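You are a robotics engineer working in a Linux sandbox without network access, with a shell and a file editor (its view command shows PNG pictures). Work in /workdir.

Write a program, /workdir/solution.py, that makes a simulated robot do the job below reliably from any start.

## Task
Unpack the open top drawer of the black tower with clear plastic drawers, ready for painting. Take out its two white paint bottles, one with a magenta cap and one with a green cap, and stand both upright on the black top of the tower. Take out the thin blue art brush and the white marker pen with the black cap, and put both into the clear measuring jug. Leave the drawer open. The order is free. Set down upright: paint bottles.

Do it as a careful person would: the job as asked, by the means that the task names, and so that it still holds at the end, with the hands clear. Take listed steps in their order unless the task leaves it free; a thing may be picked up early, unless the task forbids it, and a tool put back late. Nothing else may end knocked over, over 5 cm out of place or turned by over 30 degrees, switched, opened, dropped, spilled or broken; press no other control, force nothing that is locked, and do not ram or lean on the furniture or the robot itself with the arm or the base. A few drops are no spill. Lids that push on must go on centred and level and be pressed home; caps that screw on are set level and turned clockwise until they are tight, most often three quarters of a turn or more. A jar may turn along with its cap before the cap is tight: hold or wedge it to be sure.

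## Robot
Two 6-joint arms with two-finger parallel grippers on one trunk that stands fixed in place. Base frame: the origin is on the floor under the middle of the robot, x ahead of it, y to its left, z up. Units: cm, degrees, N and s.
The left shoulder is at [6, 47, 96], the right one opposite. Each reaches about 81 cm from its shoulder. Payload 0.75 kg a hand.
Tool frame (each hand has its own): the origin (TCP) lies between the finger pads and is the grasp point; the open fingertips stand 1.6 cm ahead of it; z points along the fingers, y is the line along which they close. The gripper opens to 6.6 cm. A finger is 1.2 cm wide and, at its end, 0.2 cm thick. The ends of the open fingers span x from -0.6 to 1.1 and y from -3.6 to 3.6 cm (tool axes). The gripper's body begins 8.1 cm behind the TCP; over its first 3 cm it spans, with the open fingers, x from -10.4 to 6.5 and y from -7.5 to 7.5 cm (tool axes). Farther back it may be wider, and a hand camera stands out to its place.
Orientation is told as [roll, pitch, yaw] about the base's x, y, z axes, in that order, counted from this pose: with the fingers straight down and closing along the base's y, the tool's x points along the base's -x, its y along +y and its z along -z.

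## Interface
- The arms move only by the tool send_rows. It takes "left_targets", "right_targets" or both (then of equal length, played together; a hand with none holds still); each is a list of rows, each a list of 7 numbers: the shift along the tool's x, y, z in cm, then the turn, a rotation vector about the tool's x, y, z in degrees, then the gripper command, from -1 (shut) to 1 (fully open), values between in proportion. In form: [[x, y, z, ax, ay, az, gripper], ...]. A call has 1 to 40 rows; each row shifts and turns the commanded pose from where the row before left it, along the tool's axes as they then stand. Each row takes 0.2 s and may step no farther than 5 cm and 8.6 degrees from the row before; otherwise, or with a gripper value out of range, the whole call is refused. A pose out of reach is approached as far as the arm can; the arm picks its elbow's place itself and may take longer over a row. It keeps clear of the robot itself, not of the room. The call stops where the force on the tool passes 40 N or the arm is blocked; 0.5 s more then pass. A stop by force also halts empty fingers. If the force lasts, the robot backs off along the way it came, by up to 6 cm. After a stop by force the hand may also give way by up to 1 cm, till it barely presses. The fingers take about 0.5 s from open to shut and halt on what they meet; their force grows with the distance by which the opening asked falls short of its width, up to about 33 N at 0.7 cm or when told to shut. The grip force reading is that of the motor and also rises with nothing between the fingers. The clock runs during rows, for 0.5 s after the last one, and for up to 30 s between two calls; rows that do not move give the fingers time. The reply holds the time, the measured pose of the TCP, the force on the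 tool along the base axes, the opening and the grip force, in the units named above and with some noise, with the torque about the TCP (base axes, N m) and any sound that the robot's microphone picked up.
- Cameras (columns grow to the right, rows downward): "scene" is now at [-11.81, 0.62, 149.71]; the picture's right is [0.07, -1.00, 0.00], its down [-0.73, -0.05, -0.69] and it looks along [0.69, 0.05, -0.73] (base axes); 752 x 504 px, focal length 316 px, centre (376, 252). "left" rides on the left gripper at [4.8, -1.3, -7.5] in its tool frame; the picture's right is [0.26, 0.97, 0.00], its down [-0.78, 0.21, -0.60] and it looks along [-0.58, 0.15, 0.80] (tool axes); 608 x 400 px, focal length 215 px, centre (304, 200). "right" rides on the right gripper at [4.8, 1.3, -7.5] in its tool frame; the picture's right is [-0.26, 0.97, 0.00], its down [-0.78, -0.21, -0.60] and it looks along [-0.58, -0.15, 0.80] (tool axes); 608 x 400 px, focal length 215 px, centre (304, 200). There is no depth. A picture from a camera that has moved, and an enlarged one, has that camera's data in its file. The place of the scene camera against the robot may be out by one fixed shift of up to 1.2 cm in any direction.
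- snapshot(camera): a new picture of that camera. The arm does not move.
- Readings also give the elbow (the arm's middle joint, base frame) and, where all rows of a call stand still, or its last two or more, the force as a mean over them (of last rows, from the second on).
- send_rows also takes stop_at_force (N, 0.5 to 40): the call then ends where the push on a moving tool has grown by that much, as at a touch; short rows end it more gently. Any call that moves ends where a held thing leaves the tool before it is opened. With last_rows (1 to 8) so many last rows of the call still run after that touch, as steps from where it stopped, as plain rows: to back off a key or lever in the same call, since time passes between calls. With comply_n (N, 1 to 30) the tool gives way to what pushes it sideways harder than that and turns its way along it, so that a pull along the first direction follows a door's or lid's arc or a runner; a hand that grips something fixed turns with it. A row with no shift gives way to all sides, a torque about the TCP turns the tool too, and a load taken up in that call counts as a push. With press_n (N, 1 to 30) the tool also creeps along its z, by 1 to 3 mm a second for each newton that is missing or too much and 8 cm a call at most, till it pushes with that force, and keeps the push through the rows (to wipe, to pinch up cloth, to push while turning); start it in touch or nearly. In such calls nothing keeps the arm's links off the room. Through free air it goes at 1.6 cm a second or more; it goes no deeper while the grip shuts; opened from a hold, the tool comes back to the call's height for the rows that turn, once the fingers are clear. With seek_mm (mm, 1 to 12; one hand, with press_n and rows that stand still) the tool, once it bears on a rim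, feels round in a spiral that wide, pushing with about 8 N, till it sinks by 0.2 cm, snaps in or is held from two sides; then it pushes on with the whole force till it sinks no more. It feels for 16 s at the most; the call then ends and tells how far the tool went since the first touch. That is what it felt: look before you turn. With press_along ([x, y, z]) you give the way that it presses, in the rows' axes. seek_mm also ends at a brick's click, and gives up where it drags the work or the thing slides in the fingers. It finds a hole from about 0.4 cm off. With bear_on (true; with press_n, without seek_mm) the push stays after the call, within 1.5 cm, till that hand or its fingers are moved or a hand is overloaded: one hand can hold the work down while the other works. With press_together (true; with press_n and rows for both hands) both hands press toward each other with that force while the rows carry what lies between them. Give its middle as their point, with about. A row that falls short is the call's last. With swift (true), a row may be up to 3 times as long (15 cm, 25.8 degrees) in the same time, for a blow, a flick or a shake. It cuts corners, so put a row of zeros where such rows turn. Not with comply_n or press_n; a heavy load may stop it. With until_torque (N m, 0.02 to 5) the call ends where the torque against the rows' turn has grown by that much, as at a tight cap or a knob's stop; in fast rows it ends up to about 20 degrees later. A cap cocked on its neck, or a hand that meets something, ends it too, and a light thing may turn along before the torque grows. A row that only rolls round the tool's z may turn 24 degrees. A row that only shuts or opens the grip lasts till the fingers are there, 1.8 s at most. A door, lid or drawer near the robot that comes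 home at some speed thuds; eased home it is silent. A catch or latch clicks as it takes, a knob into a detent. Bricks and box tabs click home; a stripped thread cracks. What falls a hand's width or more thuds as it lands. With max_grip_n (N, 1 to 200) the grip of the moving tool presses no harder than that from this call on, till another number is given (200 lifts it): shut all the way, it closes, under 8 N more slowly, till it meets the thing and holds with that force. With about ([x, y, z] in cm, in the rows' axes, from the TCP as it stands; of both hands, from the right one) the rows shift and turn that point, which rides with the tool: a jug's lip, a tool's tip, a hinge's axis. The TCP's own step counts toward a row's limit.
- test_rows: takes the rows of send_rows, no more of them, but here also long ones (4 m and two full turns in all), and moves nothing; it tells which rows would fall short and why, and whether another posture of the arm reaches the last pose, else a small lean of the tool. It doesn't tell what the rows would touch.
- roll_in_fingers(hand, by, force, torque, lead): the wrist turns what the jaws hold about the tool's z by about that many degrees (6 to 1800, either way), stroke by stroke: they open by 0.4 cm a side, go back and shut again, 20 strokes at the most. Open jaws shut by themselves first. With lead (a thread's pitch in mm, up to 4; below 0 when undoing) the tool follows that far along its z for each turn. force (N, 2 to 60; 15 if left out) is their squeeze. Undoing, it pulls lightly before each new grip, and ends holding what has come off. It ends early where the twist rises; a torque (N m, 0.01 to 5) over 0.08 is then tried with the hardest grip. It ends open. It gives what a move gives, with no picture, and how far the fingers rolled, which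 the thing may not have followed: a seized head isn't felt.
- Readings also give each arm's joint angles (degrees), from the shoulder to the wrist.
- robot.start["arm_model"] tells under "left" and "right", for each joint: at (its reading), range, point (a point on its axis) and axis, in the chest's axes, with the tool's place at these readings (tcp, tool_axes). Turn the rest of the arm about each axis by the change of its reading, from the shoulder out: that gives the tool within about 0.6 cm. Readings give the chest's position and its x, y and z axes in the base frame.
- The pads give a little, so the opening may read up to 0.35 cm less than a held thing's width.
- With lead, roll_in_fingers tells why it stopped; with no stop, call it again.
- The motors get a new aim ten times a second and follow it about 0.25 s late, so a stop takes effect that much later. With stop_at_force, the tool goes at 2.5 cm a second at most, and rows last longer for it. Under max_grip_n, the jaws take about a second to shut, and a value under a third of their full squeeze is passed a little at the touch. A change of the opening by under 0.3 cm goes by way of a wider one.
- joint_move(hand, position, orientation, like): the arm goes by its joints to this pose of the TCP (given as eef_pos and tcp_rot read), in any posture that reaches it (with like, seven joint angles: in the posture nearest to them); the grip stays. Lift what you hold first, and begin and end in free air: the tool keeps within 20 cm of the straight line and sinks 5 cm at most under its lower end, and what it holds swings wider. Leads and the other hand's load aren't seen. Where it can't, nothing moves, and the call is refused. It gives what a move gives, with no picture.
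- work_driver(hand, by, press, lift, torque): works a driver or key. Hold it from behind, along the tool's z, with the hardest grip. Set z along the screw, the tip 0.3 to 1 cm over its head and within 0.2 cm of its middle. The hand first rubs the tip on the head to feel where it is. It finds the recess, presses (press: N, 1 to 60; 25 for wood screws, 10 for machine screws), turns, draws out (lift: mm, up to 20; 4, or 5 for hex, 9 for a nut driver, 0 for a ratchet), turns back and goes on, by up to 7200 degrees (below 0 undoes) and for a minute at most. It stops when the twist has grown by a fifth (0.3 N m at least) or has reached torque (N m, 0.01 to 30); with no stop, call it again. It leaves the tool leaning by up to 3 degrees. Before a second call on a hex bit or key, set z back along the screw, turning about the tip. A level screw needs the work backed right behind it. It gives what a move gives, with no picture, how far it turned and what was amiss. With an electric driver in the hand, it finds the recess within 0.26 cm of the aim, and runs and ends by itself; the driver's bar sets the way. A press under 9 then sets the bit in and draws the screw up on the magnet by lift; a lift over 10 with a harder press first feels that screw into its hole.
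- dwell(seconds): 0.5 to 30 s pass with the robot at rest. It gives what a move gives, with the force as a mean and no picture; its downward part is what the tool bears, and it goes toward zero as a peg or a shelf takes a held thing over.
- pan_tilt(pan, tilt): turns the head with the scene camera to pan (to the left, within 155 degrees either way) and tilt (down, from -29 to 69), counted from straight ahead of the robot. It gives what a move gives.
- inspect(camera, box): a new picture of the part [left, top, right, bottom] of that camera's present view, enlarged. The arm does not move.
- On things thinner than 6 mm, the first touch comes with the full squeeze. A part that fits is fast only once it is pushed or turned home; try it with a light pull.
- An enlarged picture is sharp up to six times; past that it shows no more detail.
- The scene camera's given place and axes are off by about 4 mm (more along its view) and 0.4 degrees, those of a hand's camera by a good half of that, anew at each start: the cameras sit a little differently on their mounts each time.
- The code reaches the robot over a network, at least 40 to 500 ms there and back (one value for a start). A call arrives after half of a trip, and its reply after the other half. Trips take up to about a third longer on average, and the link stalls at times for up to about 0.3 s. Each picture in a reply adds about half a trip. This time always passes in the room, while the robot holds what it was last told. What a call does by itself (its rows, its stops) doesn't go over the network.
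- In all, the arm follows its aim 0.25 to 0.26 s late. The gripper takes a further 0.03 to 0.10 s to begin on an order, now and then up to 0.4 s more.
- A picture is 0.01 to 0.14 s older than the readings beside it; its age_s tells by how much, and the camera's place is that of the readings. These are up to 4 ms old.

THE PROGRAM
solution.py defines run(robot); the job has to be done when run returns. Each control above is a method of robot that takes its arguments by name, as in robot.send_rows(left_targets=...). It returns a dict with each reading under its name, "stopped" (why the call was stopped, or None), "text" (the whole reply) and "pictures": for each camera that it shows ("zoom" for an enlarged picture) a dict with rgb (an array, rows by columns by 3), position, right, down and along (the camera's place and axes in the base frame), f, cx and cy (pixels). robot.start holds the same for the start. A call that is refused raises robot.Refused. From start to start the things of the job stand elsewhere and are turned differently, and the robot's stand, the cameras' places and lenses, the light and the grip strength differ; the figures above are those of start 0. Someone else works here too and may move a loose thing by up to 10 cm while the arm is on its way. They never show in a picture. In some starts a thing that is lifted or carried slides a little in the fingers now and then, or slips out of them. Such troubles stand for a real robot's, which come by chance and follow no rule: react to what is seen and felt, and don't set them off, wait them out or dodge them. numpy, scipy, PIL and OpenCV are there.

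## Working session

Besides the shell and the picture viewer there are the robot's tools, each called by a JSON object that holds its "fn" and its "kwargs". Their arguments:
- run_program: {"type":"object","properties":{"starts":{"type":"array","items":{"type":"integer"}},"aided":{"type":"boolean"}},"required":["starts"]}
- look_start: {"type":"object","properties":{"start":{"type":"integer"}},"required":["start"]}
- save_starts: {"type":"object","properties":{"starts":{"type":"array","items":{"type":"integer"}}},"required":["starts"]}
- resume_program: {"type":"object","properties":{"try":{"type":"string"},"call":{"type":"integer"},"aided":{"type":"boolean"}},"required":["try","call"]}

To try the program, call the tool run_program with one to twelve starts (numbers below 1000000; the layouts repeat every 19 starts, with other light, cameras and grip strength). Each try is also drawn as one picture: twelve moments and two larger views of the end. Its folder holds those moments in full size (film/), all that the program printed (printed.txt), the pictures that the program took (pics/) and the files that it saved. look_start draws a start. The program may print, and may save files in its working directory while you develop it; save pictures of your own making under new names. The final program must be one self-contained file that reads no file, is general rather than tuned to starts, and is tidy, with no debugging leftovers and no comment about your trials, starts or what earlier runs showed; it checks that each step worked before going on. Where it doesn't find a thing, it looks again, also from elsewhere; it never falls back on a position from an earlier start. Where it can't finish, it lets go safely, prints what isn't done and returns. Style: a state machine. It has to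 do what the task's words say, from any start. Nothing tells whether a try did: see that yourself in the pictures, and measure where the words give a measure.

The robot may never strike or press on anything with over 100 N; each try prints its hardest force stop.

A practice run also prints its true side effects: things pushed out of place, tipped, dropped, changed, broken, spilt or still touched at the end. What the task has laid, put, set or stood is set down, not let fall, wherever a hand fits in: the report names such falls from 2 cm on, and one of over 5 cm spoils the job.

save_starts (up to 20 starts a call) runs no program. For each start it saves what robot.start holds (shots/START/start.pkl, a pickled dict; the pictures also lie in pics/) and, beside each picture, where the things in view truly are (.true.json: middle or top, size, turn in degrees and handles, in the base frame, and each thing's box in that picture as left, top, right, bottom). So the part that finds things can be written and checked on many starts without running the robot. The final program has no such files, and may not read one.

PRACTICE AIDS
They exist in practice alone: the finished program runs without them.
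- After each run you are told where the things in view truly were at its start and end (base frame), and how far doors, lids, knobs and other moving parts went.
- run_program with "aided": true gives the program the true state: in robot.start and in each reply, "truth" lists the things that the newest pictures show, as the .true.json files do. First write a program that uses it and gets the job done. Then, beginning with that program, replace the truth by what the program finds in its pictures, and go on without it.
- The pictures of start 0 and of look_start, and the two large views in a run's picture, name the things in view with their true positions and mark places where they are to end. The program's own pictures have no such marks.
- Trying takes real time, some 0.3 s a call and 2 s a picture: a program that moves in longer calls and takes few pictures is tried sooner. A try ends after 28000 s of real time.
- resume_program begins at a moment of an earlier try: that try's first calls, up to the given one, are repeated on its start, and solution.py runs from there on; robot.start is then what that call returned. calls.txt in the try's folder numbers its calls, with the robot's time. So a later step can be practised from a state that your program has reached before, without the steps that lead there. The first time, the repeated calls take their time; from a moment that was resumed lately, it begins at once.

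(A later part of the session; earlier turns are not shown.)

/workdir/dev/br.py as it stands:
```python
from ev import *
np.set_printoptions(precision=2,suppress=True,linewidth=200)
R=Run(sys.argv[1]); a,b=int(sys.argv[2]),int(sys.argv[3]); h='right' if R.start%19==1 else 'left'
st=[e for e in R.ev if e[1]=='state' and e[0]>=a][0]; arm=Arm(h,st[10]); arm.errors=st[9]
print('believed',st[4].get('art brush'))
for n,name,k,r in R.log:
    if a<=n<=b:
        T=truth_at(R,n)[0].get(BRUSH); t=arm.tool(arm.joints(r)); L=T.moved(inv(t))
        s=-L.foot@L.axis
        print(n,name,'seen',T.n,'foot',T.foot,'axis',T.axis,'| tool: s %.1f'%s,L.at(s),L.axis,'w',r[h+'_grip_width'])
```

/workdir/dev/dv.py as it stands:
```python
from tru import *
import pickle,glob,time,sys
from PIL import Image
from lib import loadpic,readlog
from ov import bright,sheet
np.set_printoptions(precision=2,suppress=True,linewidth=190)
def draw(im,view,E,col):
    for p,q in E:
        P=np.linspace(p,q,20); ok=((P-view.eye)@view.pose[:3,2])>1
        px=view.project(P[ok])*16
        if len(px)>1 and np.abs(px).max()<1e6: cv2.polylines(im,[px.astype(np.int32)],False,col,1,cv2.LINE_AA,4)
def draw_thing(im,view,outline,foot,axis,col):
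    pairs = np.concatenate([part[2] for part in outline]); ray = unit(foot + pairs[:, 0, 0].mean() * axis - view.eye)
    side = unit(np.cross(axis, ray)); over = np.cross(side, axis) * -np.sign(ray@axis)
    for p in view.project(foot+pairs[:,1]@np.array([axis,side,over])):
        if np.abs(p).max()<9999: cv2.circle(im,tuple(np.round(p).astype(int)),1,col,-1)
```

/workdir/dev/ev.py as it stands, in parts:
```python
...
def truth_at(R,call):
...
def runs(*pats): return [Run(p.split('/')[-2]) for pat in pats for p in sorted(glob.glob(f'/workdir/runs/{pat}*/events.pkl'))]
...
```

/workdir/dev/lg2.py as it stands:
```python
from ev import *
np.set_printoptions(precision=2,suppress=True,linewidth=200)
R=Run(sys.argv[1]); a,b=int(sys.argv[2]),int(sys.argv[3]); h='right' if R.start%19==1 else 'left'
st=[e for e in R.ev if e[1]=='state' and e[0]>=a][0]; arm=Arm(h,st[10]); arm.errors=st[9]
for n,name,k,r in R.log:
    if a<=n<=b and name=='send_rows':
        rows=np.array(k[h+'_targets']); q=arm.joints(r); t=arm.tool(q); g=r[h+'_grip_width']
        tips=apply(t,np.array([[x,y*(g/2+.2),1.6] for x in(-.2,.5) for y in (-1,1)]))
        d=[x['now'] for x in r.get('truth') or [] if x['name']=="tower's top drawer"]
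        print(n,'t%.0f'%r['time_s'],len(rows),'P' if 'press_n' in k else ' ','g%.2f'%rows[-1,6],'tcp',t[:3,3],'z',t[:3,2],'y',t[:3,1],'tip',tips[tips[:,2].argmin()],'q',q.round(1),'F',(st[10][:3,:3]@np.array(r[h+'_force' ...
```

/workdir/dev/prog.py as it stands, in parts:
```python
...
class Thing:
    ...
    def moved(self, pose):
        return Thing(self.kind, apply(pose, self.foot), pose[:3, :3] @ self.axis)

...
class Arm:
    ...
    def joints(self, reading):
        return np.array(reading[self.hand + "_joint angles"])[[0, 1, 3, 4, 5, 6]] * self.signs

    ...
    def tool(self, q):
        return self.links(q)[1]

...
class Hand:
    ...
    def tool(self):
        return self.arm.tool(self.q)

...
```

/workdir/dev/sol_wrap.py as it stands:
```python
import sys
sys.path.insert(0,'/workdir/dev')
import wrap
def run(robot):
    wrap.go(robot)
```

```bash
cd /workdir/dev; sed -i "s/if a<=n<=b:/if a<=n<=b and name=='send_rows':/" br.py; python3 br.py 017_start49 106 140; echo; python3 lg2.py 017_start51 102 116 | cut -c1-200; python3 br.py 017_start51 102 116; echo;  python3 lg2.py 017_start39 163 179| cut -c1-200; python3 br.py 017_start39 163 179
```

```text
believed (array([ 21.37, -16.29,  66.95]), array([-0.42,  0.91,  0.  ]))
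106 send_rows seen 106 foot [ 21.62 -16.71  67.  ] axis [-0.41  0.91  0.  ] | tool: s 5.3 [-2.61  0.99  6.09] [-0.71  0.58 -0.4 ] w 5.19
108 send_rows seen 108 foot [ 21.62 -16.71  67.  ] axis [-0.41  0.91  0.  ] | tool: s 4.1 [-1.79  0.42  3.81] [-0.7   0.59 -0.4 ] w 5.19
109 send_rows seen 109 foot [ 21.62 -16.71  67.  ] axis [-0.41  0.91  0.  ] | tool: s 3.1 [-1.23  0.05  2.29] [-0.71  0.59 -0.39] w 5.19
110 send_rows seen 110 foot [ 21.62 -16.71  67.  ] axis [-0.41  0.91  0.  ] | tool: s 3.1 [-1.13  0.07  2.14] [-0.71  0.58 -0.39] w 5.19
111 send_rows seen 111 foot [ 21.55 -16.78  67.  ] axis [-0.41  0.91  0.  ] | tool: s 3.2 [-0.64  0.21  1.45] [-0.71  0.59 -0.4 ] w 5.23
112 send_rows seen 112 foot [ 21.48 -16.71  67.  ] axis [-0.41  0.91  0.  ] | tool: s 3.1 [-0.68  0.18  1.48] [-0.71  0.59 -0.4 ] w 5.23
113 send_rows seen 113 foot [ 21.48 -16.71  67.  ] axis [-0.41  0.91  0.  ] | tool: s 3.1 [-0.68  0.18  1.48] [-0.7   0.59 -0.4 ] w 5.18
114 send_rows seen 114 foot [ 21.48 -16.71  67.  ] axis [-0.41  0.91  0.  ] | tool: s 3.0 [-0.57  0.28  1.45] [-0.71  0.59 -0.39] w 1.7
115 send_rows seen 115 foot [ 21.48 -16.71  67.  ] axis [-0.41  0.91  0.  ] | tool: s 3.0 [-0.41  0.4   1.32] [-0.71  0.59 -0.4 ] w 1.7
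116 send_rows seen 116 foot [ 21.48 -16.71  67.  ] axis [-0.41  0.91  0.  ] | tool: s 3.0 [-0.47  0.28  1.24] [-0.71  0.59 -0.4 ] w 1.69
117 send_rows seen 117 foot [ 21.48 -16.71  67.  ] axis [-0.41  0.91  0.  ] | tool: s 3.1 [-0.51  0.23  1.26] [-0.7   0.59 -0.39] w 1.68
118 send_rows seen 118 foot [ 19.88 -17.71  66.33] axis [-0.45  0.89  0.06] | tool: s 3.3 [0.06 1.76 2.64] [-0.65  0.64 -0.41] w 0.0
119 send_rows seen 119 foot [ 19.88 -17.71  66.33] axis [-0.45  0.89  0.06] | tool: s 5.3 [-2.12  2.96  7.88] [-0.64  0.64 -0.41] w 0.0
120 send_rows seen 120 foot [ 19.88 -17.71  66.33] axis [-0.45  0.89  0.06] | tool: s 1.6 [-10.84  21.83  42.01] [-0.62 -0.75  0.23] w 0.0
121 send_rows seen 121 foot [ 19.88 -17.71  66.33] axis [-0.45  0.89  0.06] | tool: s 1.5 [-10.84  22.07  41.92] [-0.62 -0.75  0.23] w 6.61
124 send_rows seen 124 foot [ 19.88 -17.71  66.33] axis [-0.45  0.89  0.06] | tool: s 1.6 [-10.75  22.19  42.2 ] [-0.62 -0.75  0.23] w 4.68
125 send_rows seen 125 foot [ 19.88 -17.71  66.33] axis [-0.45  0.89  0.06] | tool: s 5.1 [-2.39  1.17  6.71] [-0.64  0.68 -0.35] w 4.68
127 send_rows seen 127 foot [ 19.88 -17.71  66.33] axis [-0.45  0.89  0.06] | tool: s 4.8 [-1.36  0.82  4.29] [-0.65  0.68 -0.34] w 4.68
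128 send_rows seen 128 foot [ 19.88 -17.71  66.33] axis [-0.45  0.89  0.06] | tool: s 4.5 [-1.4   0.01  2.77] [-0.65  0.69 -0.33] w 4.68
129 send_rows seen 129 foot [ 19.88 -17.71  66.33] axis [-0.45  0.89  0.06] | tool: s 4.5 [-1.39 -0.09  2.53] [-0.65  0.69 -0.33] w 4.68
130 send_rows seen 130 foot [ 19.81 -17.78  66.33] axis [-0.45  0.89  0.06] | tool: s 4.5 [-0.98  0.03  1.95] [-0.64  0.69 -0.33] w 4.68
131 send_rows seen 131 foot [ 19.81 -17.78  66.33] axis [-0.45  0.89  0.06] | tool: s 4.5 [-1.04 -0.03  1.96] [-0.64  0.69 -0.33] w 4.68
132 send_rows seen 132 foot [ 19.81 -17.78  66.33] axis [-0.45  0.89  0.06] | tool: s 4.5 [-1.01  0.    1.96] [-0.64  0.69 -0.33] w 4.7
133 send_rows seen 133 foot [ 19.74 -17.71  66.33] axis [-0.45  0.89  0.06] | tool: s 4.3 [-0.86  0.12  1.95] [-0.65  0.69 -0.33] w 1.68
134 send_rows seen 134 foot [ 19.74 -17.71  66.33] axis [-0.45  0.89  0.06] | tool: s 4.2 [-0.76  0.16  1.83] [-0.65  0.69 -0.33] w 1.68
135 send_rows seen 135 foot [ 19.74 -17.71  66.33] axis [-0.45  0.89  0.06] | tool: s 4.3 [-0.74  0.13  1.69] [-0.65  0.69 -0.33] w 1.68
136 send_rows seen 136 foot [ 19.66 -17.78  66.33] axis [-0.45  0.89  0.06] | tool: s 4.3 [-0.75  0.12  1.7 ] [-0.64  0.69 -0.33] w 1.67
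137 send_rows seen 137 foot [ 19.66 -17.78  66.33] axis [-0.45  0.89  0.06] | tool: s 4.4 [-0.74  0.13  1.7 ] [-0.64  0.69 -0.33] w 1.65
138 send_rows seen 138 foot [ 18.98 -17.64  65.88] axis [-0.44  0.9   0.09] | tool: s 4.0 [-0.93  0.36  2.31] [-0.63  0.68 -0.36] w 0.0
139 send_rows seen 139 foot [ 18.98 -17.64  65.88] axis [-0.44  0.9   0.09] | tool: s 5.6 [-2.33  1.77  7.47] [-0.64  0.68 -0.36] w 0.0
140 send_rows seen 140 foot [ 18.98 -17.64  65.88] axis [-0.44  0.9   0.09] | tool: s 6.0 [-3.35  1.17  8.  ] [-0.63  0.68 -0.36] w 0.0

102 t334 38   g0.63 tcp [19.72 -4.62 73.14] z [-0.55  0.32 -0.77] y [ 0.62  0.78 -0.11] tip [20.74 -1.96 71.46] q [-22.9  55.   76.6 -58.6  37.6 -72.1] F [17.  7.  8.] w 5.38 [27.89] 
104 t338 8   g0.63 tcp [17.95 -3.62 70.69] z [-0.56  0.3  -0.78] y [ 0.61  0.78 -0.13] tip [18.93 -0.98 68.95] q [-25.1  59.9  71.5 -58.   35.  -74.2] F [18.  6.  8.] w 5.38 [27.89] 
105 t340 6   g0.63 tcp [16.95 -2.91 69.23] z [-0.55  0.3  -0.78] y [ 0.61  0.78 -0.13] tip [17.93 -0.27 67.49] q [-26.2  63.2  67.6 -57.2  34.7 -76. ] F [18.  6. 10.] w 5.38 [27.89] 
106 t342 2   g0.63 tcp [16.9  -2.79 68.93] z [-0.56  0.3  -0.77] y [ 0.6   0.79 -0.12] tip [17.87 -0.13 67.21] q [-26.3  63.7  67.3 -57.7  34.6 -76.1] F [16.  5.  9.] w 5.38 [27.89] 
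107 t344 6 P g0.63 tcp [16.65 -2.81 68.51] z [-0.56  0.3  -0.77] y [ 0.6   0.79 -0.12] tip [17.61 -0.12 66.79] q [-26.3  64.7  66.3 -58.5  34.5 -75.6] F [10.  2. 10.] w 5.45 [27.66] 
108 t346 6 P g0.63 tcp [16.61 -2.84 68.47] z [-0.56  0.3  -0.77] y [ 0.6   0.79 -0.13] tip [17.57 -0.15 66.75] q [-26.3  64.8  66.2 -58.6  34.4 -75.5] F [13.  3. 11.] w 5.45 [27.62] 
109 t348 2   g0.63 tcp [16.61 -2.84 68.47] z [-0.56  0.3  -0.77] y [ 0.59  0.79 -0.12] tip [17.55 -0.15 66.76] q [-26.3  64.8  66.2 -58.6  34.4 -75.8] F [-14.  -7.  -1.] w 5.41 [27.61] 
110 t349 2   g-0.48 tcp [16.69 -2.73 68.38] z [-0.56  0.3  -0.77] y [ 0.6   0.79 -0.12] tip [16.54 -1.52 66.89] q [-26.4  64.8  66.3 -58.3  34.4 -75.8] F [-5. -1. -1.] w 1.72 [27.57] 
111 t351 2   g-0.48 tcp [16.71 -2.78 68.34] z [-0.56  0.3  -0.77] y [ 0.6   0.79 -0.13] tip [16.56 -1.59 66.85] q [-26.4  64.8  66.3 -58.   34.3 -75.8] F [12.  3.  9.] w 1.69 [27.57] 
112 t353 6 P g-0.48 tcp [16.6  -2.81 68.25] z [-0.56  0.3  -0.77] y [ 0.6   0.79 -0.13] tip [16.46 -1.59 66.76] q [-26.4  65.1  65.9 -58.1  34.3 -75.8] F [11.  2.  9.] w 1.74 [27.51] 
113 t354 2   g-0.48 tcp [16.64 -2.79 68.23] z [-0.56  0.3  -0.77] y [ 0.6   0.79 -0.12] tip [16.49 -1.59 66.74] q [-26.4  65.1  65.9 -57.9  34.4 -76.2] F [1. 0. 2.] w 1.68 [27.5] 
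114 t356 2   g-1.00 tcp [16.42 -2.92 68.76] z [-0.56  0.3  -0.77] y [ 0.6   0.79 -0.13] tip [15.76 -2.39 67.37] q [-26.4  64.6  65.8 -57.4  34.4 -76.3] F [-1. -1.  1.] w 0.0 [27.44] 
115 t360 16   g-1.00 tcp [19.33 -4.16 73.65] z [-0.55  0.3  -0.78] y [ 0.6   0.79 -0.12] tip [18.68 -3.63 72.26] q [-24.   54.1  77.  -57.3  35.9 -75.2] F [-18.  -7. -13.] w 0.0 [27.44] 
116 t371 40   g-1.00 tcp [ 45.78  -9.83 105.71] z [-0.25  0.3  -0.92] y [-0.31 -0.92 -0.22] tip [ 45.78  -9.65 104.03] q [ -3.5   0.   93.6 -23.9  88.7  60. ] F [-0. -0. -8.] w 0.0 [27.44] 
believed (array([14.3 ,  2.88, 66.95]), array([ 0.33, -0.94,  0.  ]))
102 send_rows seen 102 foot [13.86  3.79 67.  ] axis [ 0.36 -0.93  0.  ] | tool: s 10.0 [-3.03 -1.41  5.71] [-0.7  -0.51 -0.5 ] w 5.38
104 send_rows seen 104 foot [13.86  3.79 67.  ] axis [ 0.36 -0.93  0.  ] | tool: s 8.4 [-1.89 -0.51  3.34] [-0.71 -0.51 -0.48] w 5.38
105 send_rows seen 105 foot [13.86  3.79 67.  ] axis [ 0.36 -0.93  0.  ] | tool: s 7.4 [-1.21 -0.13  1.93] [-0.71 -0.51 -0.48] w 5.38
106 send_rows seen 106 foot [13.86  3.79 67.  ] axis [ 0.36 -0.93  0.  ] | tool: s 7.2 [-1.03 -0.17  1.69] [-0.7  -0.52 -0.48] w 5.38
107 send_rows seen 107 foot [13.65  3.71 67.  ] axis [ 0.36 -0.93  0.  ] | tool: s 7.2 [-0.79 -0.2   1.35] [-0.7  -0.52 -0.49] w 5.45
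108 send_rows seen 108 foot [13.58  3.79 67.  ] axis [ 0.36 -0.93  0.  ] | tool: s 7.3 [-0.77 -0.2   1.32] [-0.7  -0.52 -0.48] w 5.45
109 send_rows seen 109 foot [13.58  3.79 67.  ] axis [ 0.36 -0.93  0.  ] | tool: s 7.3 [-0.76 -0.2   1.32] [-0.7  -0.53 -0.48] w 5.41
110 send_rows seen 110 foot [13.5   3.71 67.  ] axis [ 0.36 -0.93  0.  ] | tool: s 7.2 [-0.63 -0.39  1.33] [-0.7  -0.52 -0.48] w 1.72
111 send_rows seen 111 foot [13.5   3.71 67.  ] axis [ 0.36 -0.93  0.  ] | tool: s 7.2 [-0.61 -0.39  1.31] [-0.71 -0.52 -0.48] w 1.69
112 send_rows seen 112 foot [13.5   3.71 67.  ] axis [ 0.36 -0.93  0.  ] | tool: s 7.2 [-0.59 -0.31  1.2 ] [-0.7  -0.52 -0.48] w 1.74
113 send_rows seen 113 foot [13.5   3.71 67.  ] axis [ 0.36 -0.93  0.  ] | tool: s 7.2 [-0.56 -0.35  1.2 ] [-0.7  -0.52 -0.48] w 1.68
114 send_rows seen 114 foot [11.3   2.63 67.  ] axis [ 0.42 -0.91  0.  ] | tool: s 7.2 [-0.43 -1.78  2.24] [-0.73 -0.46 -0.51] w 0.0
115 send_rows seen 115 foot [11.3   2.63 67.  ] axis [ 0.42 -0.91  0.  ] | tool: s 9.6 [-2.77 -3.08  6.81] [-0.72 -0.47 -0.51] w 0.0
116 send_rows seen 116 foot [11.3   2.63 67.  ] axis [ 0.42 -0.91  0.  ] | tool: s 25.9 [-6.57 25.99 38.14] [ 0.6   0.71 -0.38] w 0.0

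163 t444 2   g0.29 tcp [33.55  0.76 74.28] z [-0.03 -0.22 -0.98] y [ 0.18 -0.96  0.21] tip [33.57  2.74 72.2 ] q [ 37.1  56.5  60.7 -12.1  54.3 123.8] F [-2.  2. -6.] w 4.28 [28.11] 
165 t447 6   g0.29 tcp [33.58  0.22 71.31] z [-0.02 -0.23 -0.97] y [ 0.18 -0.96  0.22] tip [33.61  2.18 69.21] q [ 36.8  60.5  58.9 -12.5  51.3 124.1] F [-11.  17.   7.] w 4.28 [28.11] 
166 t448 2   g0.29 tcp [33.46  0.3  70.9 ] z [-0.03 -0.23 -0.97] y [ 0.18 -0.96  0.22] tip [33.48  2.26 68.79] q [ 36.8  60.7  59.4 -12.8  50.6 124.3] F [ 3. -3.  4.] w 4.28 [28.11] 
167 t450 5   g0.29 tcp [33.34 -0.03 69.18] z [-0.03 -0.22 -0.98] y [ 0.17 -0.96  0.21] tip [33.38  1.96 67.09] q [ 36.4  63.7  56.7 -12.3  50.7 124.2] F [-13.  19.   7.] w 4.28 [28.11] 
168 t451 2   g0.29 tcp [33.3   0.04 68.92] z [-0.03 -0.22 -0.98] y [ 0.18 -0.96  0.21] tip [33.33  2.03 66.84] q [ 36.4  64.   56.6 -12.3  50.7 124.1] F [-11.  15.   7.] w 4.28 [28.11] 
169 t452 6 P g0.29 tcp [33.34 -0.18 68.52] z [-0.03 -0.22 -0.98] y [ 0.18 -0.96  0.21] tip [33.38  1.8  66.43] q [ 36.3  64.8  55.8 -12.3  50.4 124.1] F [-4.  7.  9.] w 4.28 [28.12] 
170 t454 6 P g0.29 tcp [33.31 -0.14 68.42] z [-0.03 -0.22 -0.98] y [ 0.18 -0.96  0.21] tip [33.35  1.86 66.33] q [ 36.3  64.9  55.8 -12.3  50.4 124.1] F [-7. 11. 11.] w 4.3 [28.13] 
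171 t456 6 P g0.29 tcp [33.35 -0.19 68.47] z [-0.03 -0.22 -0.98] y [ 0.18 -0.96  0.21] tip [33.39  1.8  66.38] q [ 36.3  64.9  55.7 -12.3  50.4 124.1] F [-7. 10. 11.] w 4.3 [28.13] 
172 t457 2   g0.29 tcp [33.35 -0.19 68.47] z [-0.03 -0.22 -0.98] y [ 0.18 -0.96  0.21] tip [33.39  1.81 66.38] q [ 36.3  64.9  55.7 -12.3  50.4 124.1] F [-2.  4.  5.] w 4.32 [28.13] 
173 t458 2   g-0.48 tcp [33.31 -0.14 68.42] z [-0.03 -0.22 -0.98] y [ 0.18 -0.96  0.21] tip [33.58  0.61 66.61] q [ 36.3  64.9  55.8 -12.3  50.4 124.1] F [ 6. -8.  0.] w 1.71 [28.14] 
174 t460 2   g-0.48 tcp [33.35 -0.16 68.24] z [-0.02 -0.22 -0.97] y [ 0.18 -0.96  0.21] tip [33.62  0.58 66.42] q [ 36.3  65.1  55.8 -12.3  50.  124.1] F [-11.  15.   9.] w 1.71 [28.14] 
175 t461 6 P g-0.48 tcp [33.36 -0.17 68.18] z [-0.02 -0.22 -0.97] y [ 0.18 -0.96  0.21] tip [33.62  0.59 66.37] q [ 36.3  65.2  55.7 -12.3  50.  124.1] F [-6.  9.  8.] w 1.74 [28.14] 
176 t462 2   g-0.48 tcp [33.36 -0.17 68.18] z [-0.02 -0.22 -0.97] y [ 0.18 -0.96  0.21] tip [33.62  0.58 66.37] q [ 36.3  65.2  55.7 -12.3  50.  124.1] F [-0.  1.  4.] w 1.73 [28.14] 
177 t464 2   g-1.00 tcp [33.27 -0.11 68.17] z [-0.03 -0.22 -0.98] y [ 0.18 -0.96  0.21] tip [33.68 -0.18 66.54] q [ 36.3  65.2  55.7 -12.4  50.3 124.1] F [-6.  9.  5.] w 0.0 [28.15] 
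178 t467 12   g-1.00 tcp [33.24  0.93 74.  ] z [-0.03 -0.21 -0.98] y [ 0.18 -0.96  0.2 ] tip [33.65  0.86 72.36] q [ 36.9  56.2  61.9 -12.   53.5 124. ] F [ 13. -19. -10.] w 0.0 [28.14] 
179 t474 25   g-1.00 tcp [ 21.12  24.85 124.3 ] z [ 0.44 -0.32 -0.84] y [ 0.5  -0.68  0.53] tip [ 21.58  24.33 122.83] q [ 31.9 -21.3  82.   10.7  88.2  87.2] F [ 4. -3. -3.] w 0.0 [] 
believed (array([17.89, -0.32, 66.53]), array([ 1.  , -0.01,  0.  ]))
163 send_rows seen 163 foot [17.25 -0.5  67.  ] axis [1. 0. 0.] | tool: s 16.3 [ 0.3  -0.3   7.38] [ 0.98  0.18 -0.03] w 4.28
165 send_rows seen 165 foot [21.54  3.47 67.  ] axis [0.97 0.22 0.  ] | tool: s 11.0 [-0.03 -6.68  2.92] [ 1.   -0.04 -0.08] w 4.28
166 send_rows seen 166 foot [22.84  4.31 67.  ] axis [0.96 0.29 0.  ] | tool: s 9.0 [-0.58 -7.59  2.32] [ 0.99 -0.1  -0.09] w 4.28
167 send_rows seen 167 foot [22.84  4.31 67.  ] axis [0.96 0.29 0.  ] | tool: s 8.8 [-0.8  -7.47  0.67] [ 0.99 -0.11 -0.09] w 4.28
168 send_rows seen 168 foot [22.84  4.31 67.  ] axis [0.96 0.29 0.  ] | tool: s 8.7 [-0.79 -7.34  0.46] [ 0.99 -0.11 -0.09] w 4.28
169 send_rows seen 169 foot [22.84  4.31 67.  ] axis [0.96 0.29 0.  ] | tool: s 8.7 [-0.86 -7.47 -0.01] [ 0.99 -0.11 -0.09] w 4.28
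170 send_rows seen 170 foot [22.84  4.31 67.  ] axis [0.96 0.29 0.  ] | tool: s 8.7 [-0.86 -7.4  -0.09] [ 0.99 -0.11 -0.09] w 4.3
171 send_rows seen 171 foot [22.84  4.31 67.  ] axis [0.96 0.29 0.  ] | tool: s 8.7 [-0.86 -7.47 -0.06] [ 0.99 -0.11 -0.09] w 4.3
172 send_rows seen 172 foot [22.84  4.31 67.  ] axis [0.96 0.29 0.  ] | tool: s 8.7 [-0.86 -7.47 -0.06] [ 0.99 -0.11 -0.09] w 4.32
173 send_rows seen 173 foot [22.84  4.31 67.  ] axis [0.96 0.29 0.  ] | tool: s 8.7 [-0.86 -7.4  -0.09] [ 0.99 -0.11 -0.09] w 1.71
174 send_rows seen 174 foot [22.84  4.31 67.  ] axis [0.96 0.29 0.  ] | tool: s 8.7 [-0.87 -7.39 -0.3 ] [ 0.99 -0.11 -0.09] w 1.71
175 send_rows seen 175 foot [22.84  4.31 67.  ] axis [0.96 0.29 0.  ] | tool: s 8.7 [-0.87 -7.39 -0.35] [ 0.99 -0.11 -0.09] w 1.74
176 send_rows seen 176 foot [22.84  4.31 67.  ] axis [0.96 0.29 0.  ] | tool: s 8.7 [-0.87 -7.39 -0.35] [ 0.99 -0.11 -0.09] w 1.73
177 send_rows seen 177 foot [22.84  4.31 67.  ] axis [0.96 0.29 0.  ] | tool: s 8.7 [-0.86 -7.31 -0.31] [ 0.99 -0.11 -0.09] w 0.0
178 send_rows seen 178 foot [22.84  4.31 67.  ] axis [0.96 0.29 0.  ] | tool: s 9.0 [-0.33 -7.53  5.62] [ 0.99 -0.11 -0.09] w 0.0
179 send_rows seen 179 foot [22.84  4.31 67.  ] axis [0.96 0.29 0.  ] | tool: s 4.4 [-16.16 -14.31  56.78] [0.9  0.28 0.33] w 0.0
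```

```bash
cd /workdir/dev; cat > t_takes.py <<'E'
from ev import *
np.set_printoptions(precision=2,suppress=True,linewidth=220)
for R in runs(*sys.argv[2:]):
    h='right' if R.start%19==1 else 'left'; K=BRUSH if sys.argv[1]=='b' else MARKER
    sts=[e for e in R.ev if e[1]=='state']
    for a,b in zip(sts,sts[1:]):
        if b[2]=='take' and b[3]==K.name:
            arm=Arm(h,b[10]); arm.errors=b[9]
            L=[(n,k,r) for n,name,k,r in R.log if a[0]<n<=b[0] and name=='send_rows']
            i=[i for i,(n,k,r) in enumerate(L) if np.array(k[h+'_targets'])[-1,6]==-1]
            if not i: continue
            n,k,r=L[i[0]]; n0,_,r0=L[i[0]-1]; T=truth_at(R,n0)[0].get(K)
            if T is None: continue
            t=arm.tool(arm.joints(r0)); M=T.moved(inv(t)); s=-(M.foot-[.15,0,1.2])@M.axis
            t1=arm.tool(arm.joints(r))
            print(R.run,'L%d'%(R.start%19),n,'w %.2f'%r[h+'_grip_width'],'MISS' if r[h+'_grip_width']<.2 else '    ','s %.1f'%s,'at',M.at(s),'axis',M.axis,'up',t[2,:3],'tcp',t[:3,3],'rise %.2f'%(t1[2,3]-t[2,3]),'g0 %.1f'%r0[h+'_grip_width'])
E
python3 t_takes.py b 00 01 2>&1 | cut -c1-200
```

```text
008_start0 L0 135 w 0.66      s 16.1 at [0.12 0.01 1.11] axis [ 0.96  0.03 -0.27] up [-0.22  0.04 -0.98] tcp [34.62  3.83 68.38] rise -0.10 g0 4.3
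009_start1 L1 192 w 0.66      s 16.2 at [ 0.13 -0.13  1.14] axis [ 0.96  0.02 -0.29] up [-0.2   0.09 -0.97] tcp [32.54  2.02 68.5 ] rise 0.00 g0 4.3
009_start2 L2 172 w 0.69      s 15.7 at [-0.18  0.35  1.82] axis [-0.88  0.02 -0.48] up [ 0.47 -0.09 -0.88] tcp [24.88 -5.65 68.71] rise 0.01 g0 4.3
009_start3 L3 126 w 0.55      s 7.6 at [ 0.5  -0.27  1.68] axis [-0.8   0.02  0.59] up [-0.59  0.09 -0.8 ] tcp [26.26 -2.27 68.67] rise -0.11 g0 4.3
009_start4 L4 186 w 0.64      s 16.3 at [ 0.4  -0.19  1.65] axis [ 0.88  0.   -0.48] up [-0.48 -0.1  -0.87] tcp [28.5   1.53 68.62] rise -0.07 g0 4.3
011_start5 L5 106 w 0.68      s 15.7 at [0.53 0.1  1.71] axis [ 0.8  -0.   -0.59] up [-0.58 -0.18 -0.79] tcp [25.49 -7.11 68.68] rise -0.05 g0 1.6
011_start6 L6 91 w 0.53      s 8.2 at [ 0.2  -0.17  1.41] axis [-0.98 -0.01  0.22] up [-0.22 -0.01 -0.98] tcp [31.47 -6.75 68.42] rise -0.04 g0 4.3
012_start10 L10 106 w 0.49      s 7.5 at [0.39 0.42 1.65] axis [-0.88  0.01  0.47] up [-0.47 -0.1  -0.88] tcp [24.08 -2.14 68.67] rise -0.20 g0 4.4
012_start11 L11 103 w 0.01 MISS s 7.3 at [ 0.21 -0.35  1.5 ] axis [-0.98 -0.01  0.2 ] up [-0.18  0.47 -0.86] tcp [ 18.79 -10.    68.5 ] rise -0.04 g0 1.6
012_start11 L11 127 w 0.65      s 15.8 at [0.01 0.01 0.97] axis [ 0.85 -0.04 -0.52] up [-0.46 -0.17 -0.87] tcp [23.06  2.13 68.14] rise -0.09 g0 1.6
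012_start12 L12 107 w 0.54      s 7.9 at [ 0.05 -0.5   1.38] axis [ 0.88 -0.    0.47] up [ 0.44  0.35 -0.82] tcp [18.12 -2.47 68.29] rise -0.10 g0 1.6
012_start13 L13 102 w 0.50      s 7.8 at [0.18 0.37 1.59] axis [-1.    0.04  0.04] up [-0.05 -0.44 -0.9 ] tcp [16.78 -3.5  68.6 ] rise -0.21 g0 1.6
012_start14 L14 100 w 0.60      s 16.3 at [ 0.32 -0.3   1.44] axis [ 0.8  -0.01 -0.6 ] up [-0.59  0.13 -0.8 ] tcp [23.72 -1.54 68.38] rise -0.10 g0 1.7
012_start15 L15 100 w 0.53      s 7.7 at [-0.05 -0.1   1.58] axis [ 0.88 -0.01  0.47] up [ 0.47 -0.07 -0.88] tcp [23.76  3.52 68.4 ] rise 0.03 g0 4.3
012_start16 L16 114 w 0.64      s 15.8 at [ 0.21 -0.2   1.28] axis [ 0.8  -0.01 -0.6 ] up [-0.59  0.19 -0.79] tcp [25.6  -0.68 68.17] rise -0.01 g0 1.6
012_start17 L17 110 w 0.67      s 15.2 at [-0.09 -0.32  1.66] axis [-0.88 -0.02 -0.47] up [ 0.45  0.27 -0.85] tcp [18.37 -0.89 68.54] rise -0.01 g0 1.6
012_start20 L1 143 w 0.64      s 16.3 at [ 0.14 -0.04  1.01] axis [ 1.    0.   -0.06] up [-0.06  0.3  -0.95] tcp [33.92 -0.03 67.98] rise -0.10 g0 1.7
012_start7 L7 98 w 0.50      s 7.2 at [ 0.35 -0.24  1.57] axis [-0.88 -0.01  0.47] up [-0.47  0.07 -0.88] tcp [29.96 -5.07 68.56] rise -0.13 g0 4.3
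012_start8 L8 101 w 0.68      s 15.9 at [ 0.25 -0.18  1.48] axis [ 0.94 -0.01 -0.34] up [-0.34 -0.12 -0.93] tcp [29.08 -1.25 68.44] rise -0.09 g0 1.6
012_start9 L9 102 w 0.50      s 7.3 at [0.21 0.16 1.36] axis [-0.94 -0.    0.34] up [-0.34  0.01 -0.94] tcp [32.69 -1.91 68.34] rise 0.04 g0 4.3
013_start16 L16 99 w 0.71      s 15.5 at [0.3  0.15 0.8 ] axis [-0.94  0.02 -0.35] up [ 0.35 -0.05 -0.94] tcp [25.43 -0.93 67.65] rise -0.04 g0 3.7
013_start18 L18 118 w 0.71      s 15.9 at [ 0.5  -0.    1.86] axis [ 0.88 -0.   -0.48] up [-0.45 -0.3  -0.84] tcp [28.04 11.25 68.78] rise -0.05 g0 1.6
013_start18 L18 134 w 0.71      s 16.0 at [ 0.19 -0.17  1.33] axis [ 0.95  0.   -0.31] up [-0.22 -0.11 -0.97] tcp [31.    8.9  68.65] rise -0.04 g0 1.7
013_start21 L2 103 w 0.64      s 15.9 at [0.15 0.25 1.23] axis [-0.84  0.07 -0.53] up [ 0.48 -0.08 -0.87] tcp [24.53 -5.42 68.28] rise 0.01 g0 1.1
013_start26 L7 101 w 0.50      s 7.5 at [ 0.33 -0.03  1.53] axis [-0.88 -0.    0.47] up [-0.47  0.05 -0.88] tcp [29.71 -4.73 68.5 ] rise -0.08 g0 4.4
013_start26 L7 115 w 0.51      s 7.0 at [0.34 0.29 1.84] axis [-0.96 -0.02  0.29] up [-0.35  0.05 -0.94] tcp [29.47 -5.69 68.59] rise -0.05 g0 4.3
013_start30 L11 103 w 0.00 MISS s 7.4 at [ 0.26 -0.78  1.65] axis [-0.98 -0.02  0.19] up [-0.18  0.45 -0.88] tcp [ 18.08 -10.35  68.84] rise -0.56 g0 1.1
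013_start31 L12 107 w 0.43      s 7.4 at [ 0.31 -0.19  1.49] axis [-0.88 -0.    0.48] up [-0.44 -0.37 -0.82] tcp [18.48 -2.34 68.29] rise 0.03 g0 1.0
013_start32 L13 104 w 0.64      s 15.6 at [0.18 0.11 1.37] axis [ 0.99 -0.09 -0.1 ] up [-0.06  0.39 -0.92] tcp [ 19.51 -10.6   68.24] rise 0.06 g0 1.0
013_start33 L14 102 w 0.66      s 16.3 at [ 0.44 -0.    1.59] axis [ 0.8  -0.01 -0.6 ] up [-0.59  0.12 -0.8 ] tcp [23.54 -1.33 68.53] rise -0.11 g0 1.8
013_start35 L16 99 w 0.71      s 15.7 at [0.05 0.28 1.48] axis [-0.94  0.01 -0.35] up [ 0.35 -0.04 -0.94] tcp [25.57 -0.95 68.38] rise -0.06 g0 4.3
013_start36 L17 164 w 0.66      s 15.5 at [ 0.05 -0.15  1.38] axis [-0.88 -0.02 -0.48] up [ 0.47  0.24 -0.85] tcp [18.43 -0.69 68.19] rise -0.08 g0 1.7
013_start36 L17 179 w 0.00 MISS s 12.0 at [-1.32  5.9   1.73] axis [ 0.82  0.25 -0.52] up [-0.48 -0.04 -0.88] tcp [26.34  0.85 68.17] rise -0.10 g0 4.3
013_start36 L17 196 w 0.73      s 15.5 at [0.02 0.22 0.89] axis [ 0.91 -0.04 -0.4 ] up [-0.35  0.05 -0.94] tcp [31.95 -1.96 68.06] rise -0.05 g0 1.1
013_start39 L1 167 w 0.62      s 16.4 at [ 0.12 -0.24  0.93] axis [ 0.99  0.01 -0.12] up [-0.06  0.32 -0.95] tcp [34.59 -0.81 68.25] rise -0.06 g0 1.1
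013_start45 L7 100 w 0.54      s 7.6 at [ 0.25 -0.16  1.38] axis [-0.88 -0.01  0.48] up [-0.48  0.06 -0.88] tcp [29.59 -4.8  68.34] rise -0.10 g0 4.4
017_start26 L7 109 w 0.50      s 7.6 at [ 0.24 -0.1   1.44] axis [-0.94 -0.03  0.34] up [-0.35  0.02 -0.94] tcp [29.51 -4.57 68.43] rise -0.03 g0 4.3
017_start26 L7 132 w 0.70      s 16.1 at [0.12 0.16 1.1 ] axis [ 0.91 -0.04 -0.4 ] up [-0.34 -0.02 -0.94] tcp [33.9  -4.2  68.39] rise -0.03 g0 4.3
017_start30 L11 141 w 0.51      s 6.9 at [0.11 0.03 1.3 ] axis [0.94 0.14 0.31] up [ 0.33 -0.26 -0.91] tcp [18.25 -3.18 68.15] rise 0.00 g0 1.6
017_start36 L17 117 w 0.64      s 15.4 at [-0.02 -0.11  1.41] axis [-0.8   0.2  -0.56] up [ 0.59  0.15 -0.79] tcp [18.22 -0.69 68.15] rise 0.10 g0 1.7
017_start39 L1 177 w 0.00 MISS s 8.8 at [-0.84 -7.38 -0.38] axis [ 0.99 -0.11 -0.09] up [-0.06  0.21 -0.98] tcp [33.32 -0.17 68.15] rise -0.01 g0 1.7
017_start42 L4 104 w 0.67      s 16.0 at [ 0.16 -0.18  1.28] axis [ 0.88 -0.13 -0.46] up [-0.47 -0.01 -0.88] tcp [28.25  1.77 68.2 ] rise -0.01 g0 4.5
017_start46 L8 111 w 0.69      s 16.2 at [ 0.16 -0.26  1.34] axis [ 1.   -0.01 -0.07] up [-0.07 -0.   -1.  ] tcp [37.01 -5.51 68.34] rise 0.03 g0 4.3
017_start49 L11 118 w 0.00 MISS s 2.9 at [0.06 0.04 1.43] axis [-0.71  0.59 -0.39] up [ 0.58  0.16 -0.8 ] tcp [ 20.7  -13.21  68.11] rise 0.05 g0 1.7
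017_start49 L11 138 w 0.00 MISS s 4.0 at [-0.46 -0.22  1.93] axis [-0.64  0.69 -0.33] up [ 0.57  0.23 -0.79] tcp [ 18.3  -13.61  68.4 ] rise 0.19 g0 1.6
017_start49 L11 186 w 0.00 MISS s 5.0 at [-0.66 -0.48  2.2 ] axis [-0.68  0.7  -0.22] up [ 0.49  0.34 -0.8 ] tcp [ 16.72 -12.57  68.64] rise 0.17 g0 1.0
017_start50 L12 117 w 0.56      s 7.4 at [-0.04 -0.03  1.47] axis [ 0.79 -0.31  0.53] up [ 0.59  0.14 -0.79] tcp [18.36 -1.96 68.19] rise -0.02 g0 1.7
017_start51 L13 114 w 0.00 MISS s 6.4 at [-0.1   0.05  1.5 ] axis [-0.7  -0.53 -0.49] up [ 0.63 -0.12 -0.77] tcp [16.53 -2.66 68.22] rise 0.53 g0 1.7
017_start51 L13 141 w 0.65      s 16.2 at [ 0.1  -0.33  1.07] axis [ 0.98 -0.1  -0.15] up [-0.08  0.18 -0.98] tcp [ 25.85 -10.42  68.4 ] rise -0.01 g0 1.7
017_start55 L17 113 w 0.66      s 15.1 at [ 0.16 -0.    1.19] axis [-0.81  0.18 -0.56] up [ 0.59  0.16 -0.79] tcp [18.67 -1.03 67.85] rise 0.06 g0 1.7
017_start58 L1 142 w 0.64      s 16.3 at [ 0.18 -0.16  1.21] axis [ 0.98  0.18 -0.03] up [-0.07  0.21 -0.98] tcp [33.56 -0.42 68.22] rise -0.09 g0 1.7
017_start68 L11 116 w 0.67      s 16.0 at [0.36 0.05 1.76] axis [ 0.93 -0.16 -0.33] up [-0.34 -0.05 -0.94] tcp [24.27  3.99 68.77] rise -0.02 g0 4.0
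```

```bash
cd /workdir; sed -n 110,120p runs/017_start51/calls.txt | cut -c1-150; sed -n 115,121p runs/017_start49/calls.txt | cut -c1-150; cat > solution.py <<'E'
import numpy as np
def run(robot):
    def show(r):
        b=[t for t in r.get('truth') or [] if 'brush' in t['name']]
        d=[t['now'] for t in r.get('truth') or [] if t['name']=="tower's top drawer"]
        print(r['time_s'],r['left_eef_pos'],r['left_grip_width'],r['left_grasp_force'],[(t['centre'],t['yaw'],t['foot_top_z']) for t in b],d,r['stopped'])
    show(robot.start)
    for g in (1.2,0.9,0.6):
        show(robot.send_rows(left_targets=[[0]*6+[2*g/6.6-1]]*2,max_grip_n=3))
    show(robot.send_rows(left_targets=[[0]*6+[-1]]*2,max_grip_n=3))
    show(robot.send_rows(left_targets=[[0]*6+[-1]]*2,max_grip_n=200))
    show(robot.send_rows(left_targets=[[0,0,-1,0,0,0,-1]]*3))
E
```

```text
110 349.2 s send_rows
111 350.7 s send_rows
112 353.1 s send_rows
113 354.5 s send_rows
114 356.2 s send_rows
115 360.4 s send_rows
116 371.4 s send_rows
117 373.3 s send_rows
118 373.8 s inspect
119 374.8 s inspect
120 400.3 s send_rows
115 308.6 s send_rows
116 310.4 s send_rows
117 311.4 s send_rows
118 312.6 s send_rows
119 316.2 s send_rows
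120 323.6 s send_rows
121 325.0 s send_rows
```

{"fn": "resume_program", "kwargs": {"try": "017_start51", "call": 113, "aided": true}}

```text
start 51: the program ran to its end; ended at 356 s after 6 calls; force stops 0; side effects: none; picture: runs/019_start51/film.png
truly, at the start (base frame, cm): magenta paint bottle middle [40.2, 4.8, 73.9], turned 74.0 degrees; plastic drawer tower top top [66.0, -2.3, 88.0], turned -135.0 degrees; sea green paint bottle middle [54.2, 30.1, 73.9], turned -57.0 degrees; art brush middle [58.1, 15.2, 67.0], turned 66.0 degrees; measuring jug middle [51.9, -1.3, 95.2], turned -100.0 degrees; marker pen middle [34.7, 20.5, 67.5], turned 135.0 degrees
truly, at the end (base frame, cm): magenta paint bottle middle [63.9, 11.8, 95.4], turned 119.0 degrees; sea green paint bottle middle [65.2, 19.6, 95.4], turned -143.0 degrees; art brush middle [59.6, 14.1, 66.9], turned 64.0 degrees; measuring jug middle [51.9, -1.3, 95.2], turned -100.0 degrees; marker pen middle [53.7, -1.2, 95.1], turned 51.0 degrees; tower's top drawer middle [46.2, 17.4, 72.9], slid to 27.08 (shut 0.0, open 30.4); marker cap middle [51.4, -0.4, 90.6], turned 50.0 degrees; tower's second drawer middle [65.4, -1.8, 51.2], slid to 0.0 (shut 0.0, open 30.4); lid middle [63.9, 11.8, 102.2], turned 119.0 degrees; lid middle [65.2, 19.6, 102.2], turned -143.0 degrees; spare paper cup middle [71.4, -9.2, 91.6], turned -85.0 degrees; spare paper cup middle [79.2, -1.4, 91.6], turned 135.0 degrees; tower's third drawer middle [65.4, -1.8, 29.5], slid to 0.0 (shut 0.0, open 30.4)
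truly, parts that move: tower's top drawer slides from 0 (shut) to 304 (open) mm: 280 at the start, 270.5 to 280 on the way, 270.8 at the end; tower's second drawer slides from 0 (shut) to 304 (open) mm: 0 at the start, 0 to 0 on the way, 0 at the end; tower's third drawer slides from 0 (shut) to 304 (open) mm: 0 at the start, 0 to 0 on the way, 0 at the end
345.9 [56.24, 11.4, 68.26] 1.72 0.0 [([58.4, 14.9, 67.0], 66.0, [66.5, 67.5])] [27.5] None
347.5 [56.18, 11.4, 68.23] 1.16 0.9 [([58.4, 14.8, 67.0], 64.0, [66.4, 67.7])] [27.46] None
350.0 [56.33, 11.52, 68.34] 0.87 0.6 [([58.0, 15.0, 67.0], 68.0, [66.4, 67.6])] [27.41] None
351.6 [56.45, 11.45, 68.48] 0.57 12.7 [([58.0, 14.8, 67.0], 69.0, [66.3, 67.7])] [27.17] None
353.0 [56.46, 11.44, 68.49] 0.58 4.7 [([58.0, 14.8, 67.0], 69.0, [66.3, 67.7])] [27.17] None
354.5 [56.47, 11.43, 68.64] 0.0 25.6 [([59.6, 14.1, 66.9], 64.0, [65.9, 67.9])] [27.05] stopped in row 2 (left hand): the held thing left the tool; the commanded pose is now the measured one
356.1 [55.46, 13.34, 69.51] 0.0 26.2 [([59.6, 14.1, 66.9], 64.0, [65.9, 67.9])] [27.08] None
```

{"fn": "resume_program", "kwargs": {"try": "017_start49", "call": 117, "aided": true}}

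```text
start 49: the program ran to its end; ended at 318 s after 6 calls; force stops 0; side effects: none; picture: runs/020_start49/film.png
truly, at the start (base frame, cm): magenta paint bottle middle [38.0, 12.1, 73.9], turned 89.0 degrees; sea green paint bottle middle [45.0, 28.6, 73.9], turned 74.0 degrees; art brush middle [58.5, 14.3, 67.0], turned -111.0 degrees; measuring jug middle [53.1, -1.9, 95.2], turned 6.0 degrees; marker pen middle [34.7, 20.5, 67.5], turned 135.0 degrees; lid middle [38.0, 12.1, 80.8], turned 89.0 degrees; lid middle [45.0, 28.6, 80.8], turned 74.0 degrees
truly, at the end (base frame, cm): magenta paint bottle middle [61.1, 9.7, 95.4], turned 135.0 degrees; sea green paint bottle middle [65.0, 17.0, 95.4], turned -25.0 degrees; art brush middle [58.1, 14.2, 67.0], turned -113.0 degrees; measuring jug middle [53.2, -1.9, 95.2], turned 6.0 degrees; marker pen middle [53.6, -2.1, 95.0], turned 48.0 degrees; tower's top drawer middle [45.7, 17.9, 72.9], slid to 27.8 (shut 0.0, open 30.4); tower's second drawer middle [65.4, -1.8, 51.2], slid to 0.0 (shut 0.0, open 30.4); marker cap middle [51.0, -2.4, 90.6], turned 48.0 degrees; lid middle [65.0, 17.0, 102.2], turned -25.0 degrees; lid middle [61.1, 9.7, 102.2], turned 135.0 degrees; lid middle [90.4, 36.9, 53.1], turned -135.0 degrees; spare paper cup middle [79.2, -1.4, 91.6], turned 135.0 degrees; rich gold paint pot middle [90.4, 36.9, 50.4], turned -135.0 degrees; spare paper cup middle [71.4, -9.2, 91.6], turned -85.0 degrees
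truly, parts that move: tower's top drawer slides from 0 (shut) to 304 (open) mm: 280 at the start, 277 to 280 on the way, 278 at the end; tower's second drawer slides from 0 (shut) to 304 (open) mm: 0 at the start, 0 to 0 on the way, 0 at the end
311.1 [61.17, 22.93, 68.07] 1.66 0.1 [([58.7, 14.1, 67.0], -111.0, [66.5, 67.5])] [27.72] None
312.3 [61.13, 22.93, 68.06] 1.46 0.1 [([58.7, 14.2, 67.0], -109.0, [66.5, 67.5])] [27.77] None
313.2 [61.11, 22.96, 68.01] 0.75 1.3 [([58.7, 14.1, 67.0], -109.0, [66.5, 67.5])] [27.73] None
314.7 [61.19, 23.0, 68.17] 0.67 0.0 [([58.3, 14.1, 67.0], -112.0, [66.4, 67.6])] [27.7] None
315.9 [61.3, 23.09, 68.26] 0.02 0.9 [([58.5, 14.0, 67.0], -112.0, [66.2, 67.7])] [27.71] None
316.9 [61.29, 23.09, 68.26] 0.02 1.0 [([58.5, 14.0, 67.0], -112.0, [66.2, 67.7])] [27.71] None
318.1 [58.84, 22.82, 68.38] 0.02 0.6 [([58.1, 14.2, 67.0], -113.0, [66.5, 67.5])] [27.8] None
```

```bash
cd /workdir/dev; cp sol_wrap.py ../solution.py; grep -n "find_lying art\|== " ../runs/017_start39/trace.txt | tail -32 | cut -c1-170; python3 ev.py 017_start39 38,39,40,41,42,44 raw 3
```

```text
196:[126]    find_lying art bru 66.5 [24, 25] 0.82 [17.41 -0.16 66.95] [ 1.   -0.02  0.  ]
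198:[126] == approach marker pen
201:[128] == take_aim marker pen
205:[129] == take marker pen
208:[137] == carry marker pen
211:[138] == check_load marker pen
218:[140] == carry marker pen
221:[141] == check_load marker pen
228:[143] == carry marker pen
231:[144] == check_load marker pen
238:[146] == set_down marker pen
240:[151] == survey marker pen
254:[155]    find_lying art bru 66.5 [33, 34] 0.82 [17.41 -0.17 66.95] [ 1.   -0.02  0.  ]
256:[155] == approach art brush
259:[157] == take_aim art brush
262:[158]    find_lying art bru 66.5 [35] 0.90 [18.01 -0.24 66.95] [ 1. -0.  0.]
264:[158] == approach art brush
267:[160] == take_aim art brush
270:[161]    find_lying art bru 66.5 [36] 0.88 [17.99 -0.25 66.95] [ 1. -0.  0.]
272:[161] == approach art brush
275:[163] == take_aim art brush
278:[164]    find_lying art bru 66.5 [37] 0.97 [17.97 -0.25 66.95] [ 1. -0.  0.]
280:[164] == take art brush
285:[178] == recover art brush
287:[178] == survey art brush
301:[182]    find_lying art bru 66.5 [38, 39] 0.17 [43.24 10.47 66.95] [-0.96 -0.29  0.  ]
303:[182] == survey art brush
317:[186]    find_lying art bru 66.5 [40, 41] 0.14 [23.32  4.65 66.95] [0.96 0.28 0.  ]
319:[186] == survey art brush
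333:[189]    find_lying art bru 66.5 [42, 43] 0.17 [ 46.66 -11.75  66.95] [0.04 1.   0.  ]
335:[189] == survey art brush
349:[193]    find_lying art bru 66.5 [44, 45] 0.36 [40.91  9.81 66.95] [-0.96 -0.28  0.  ]
```

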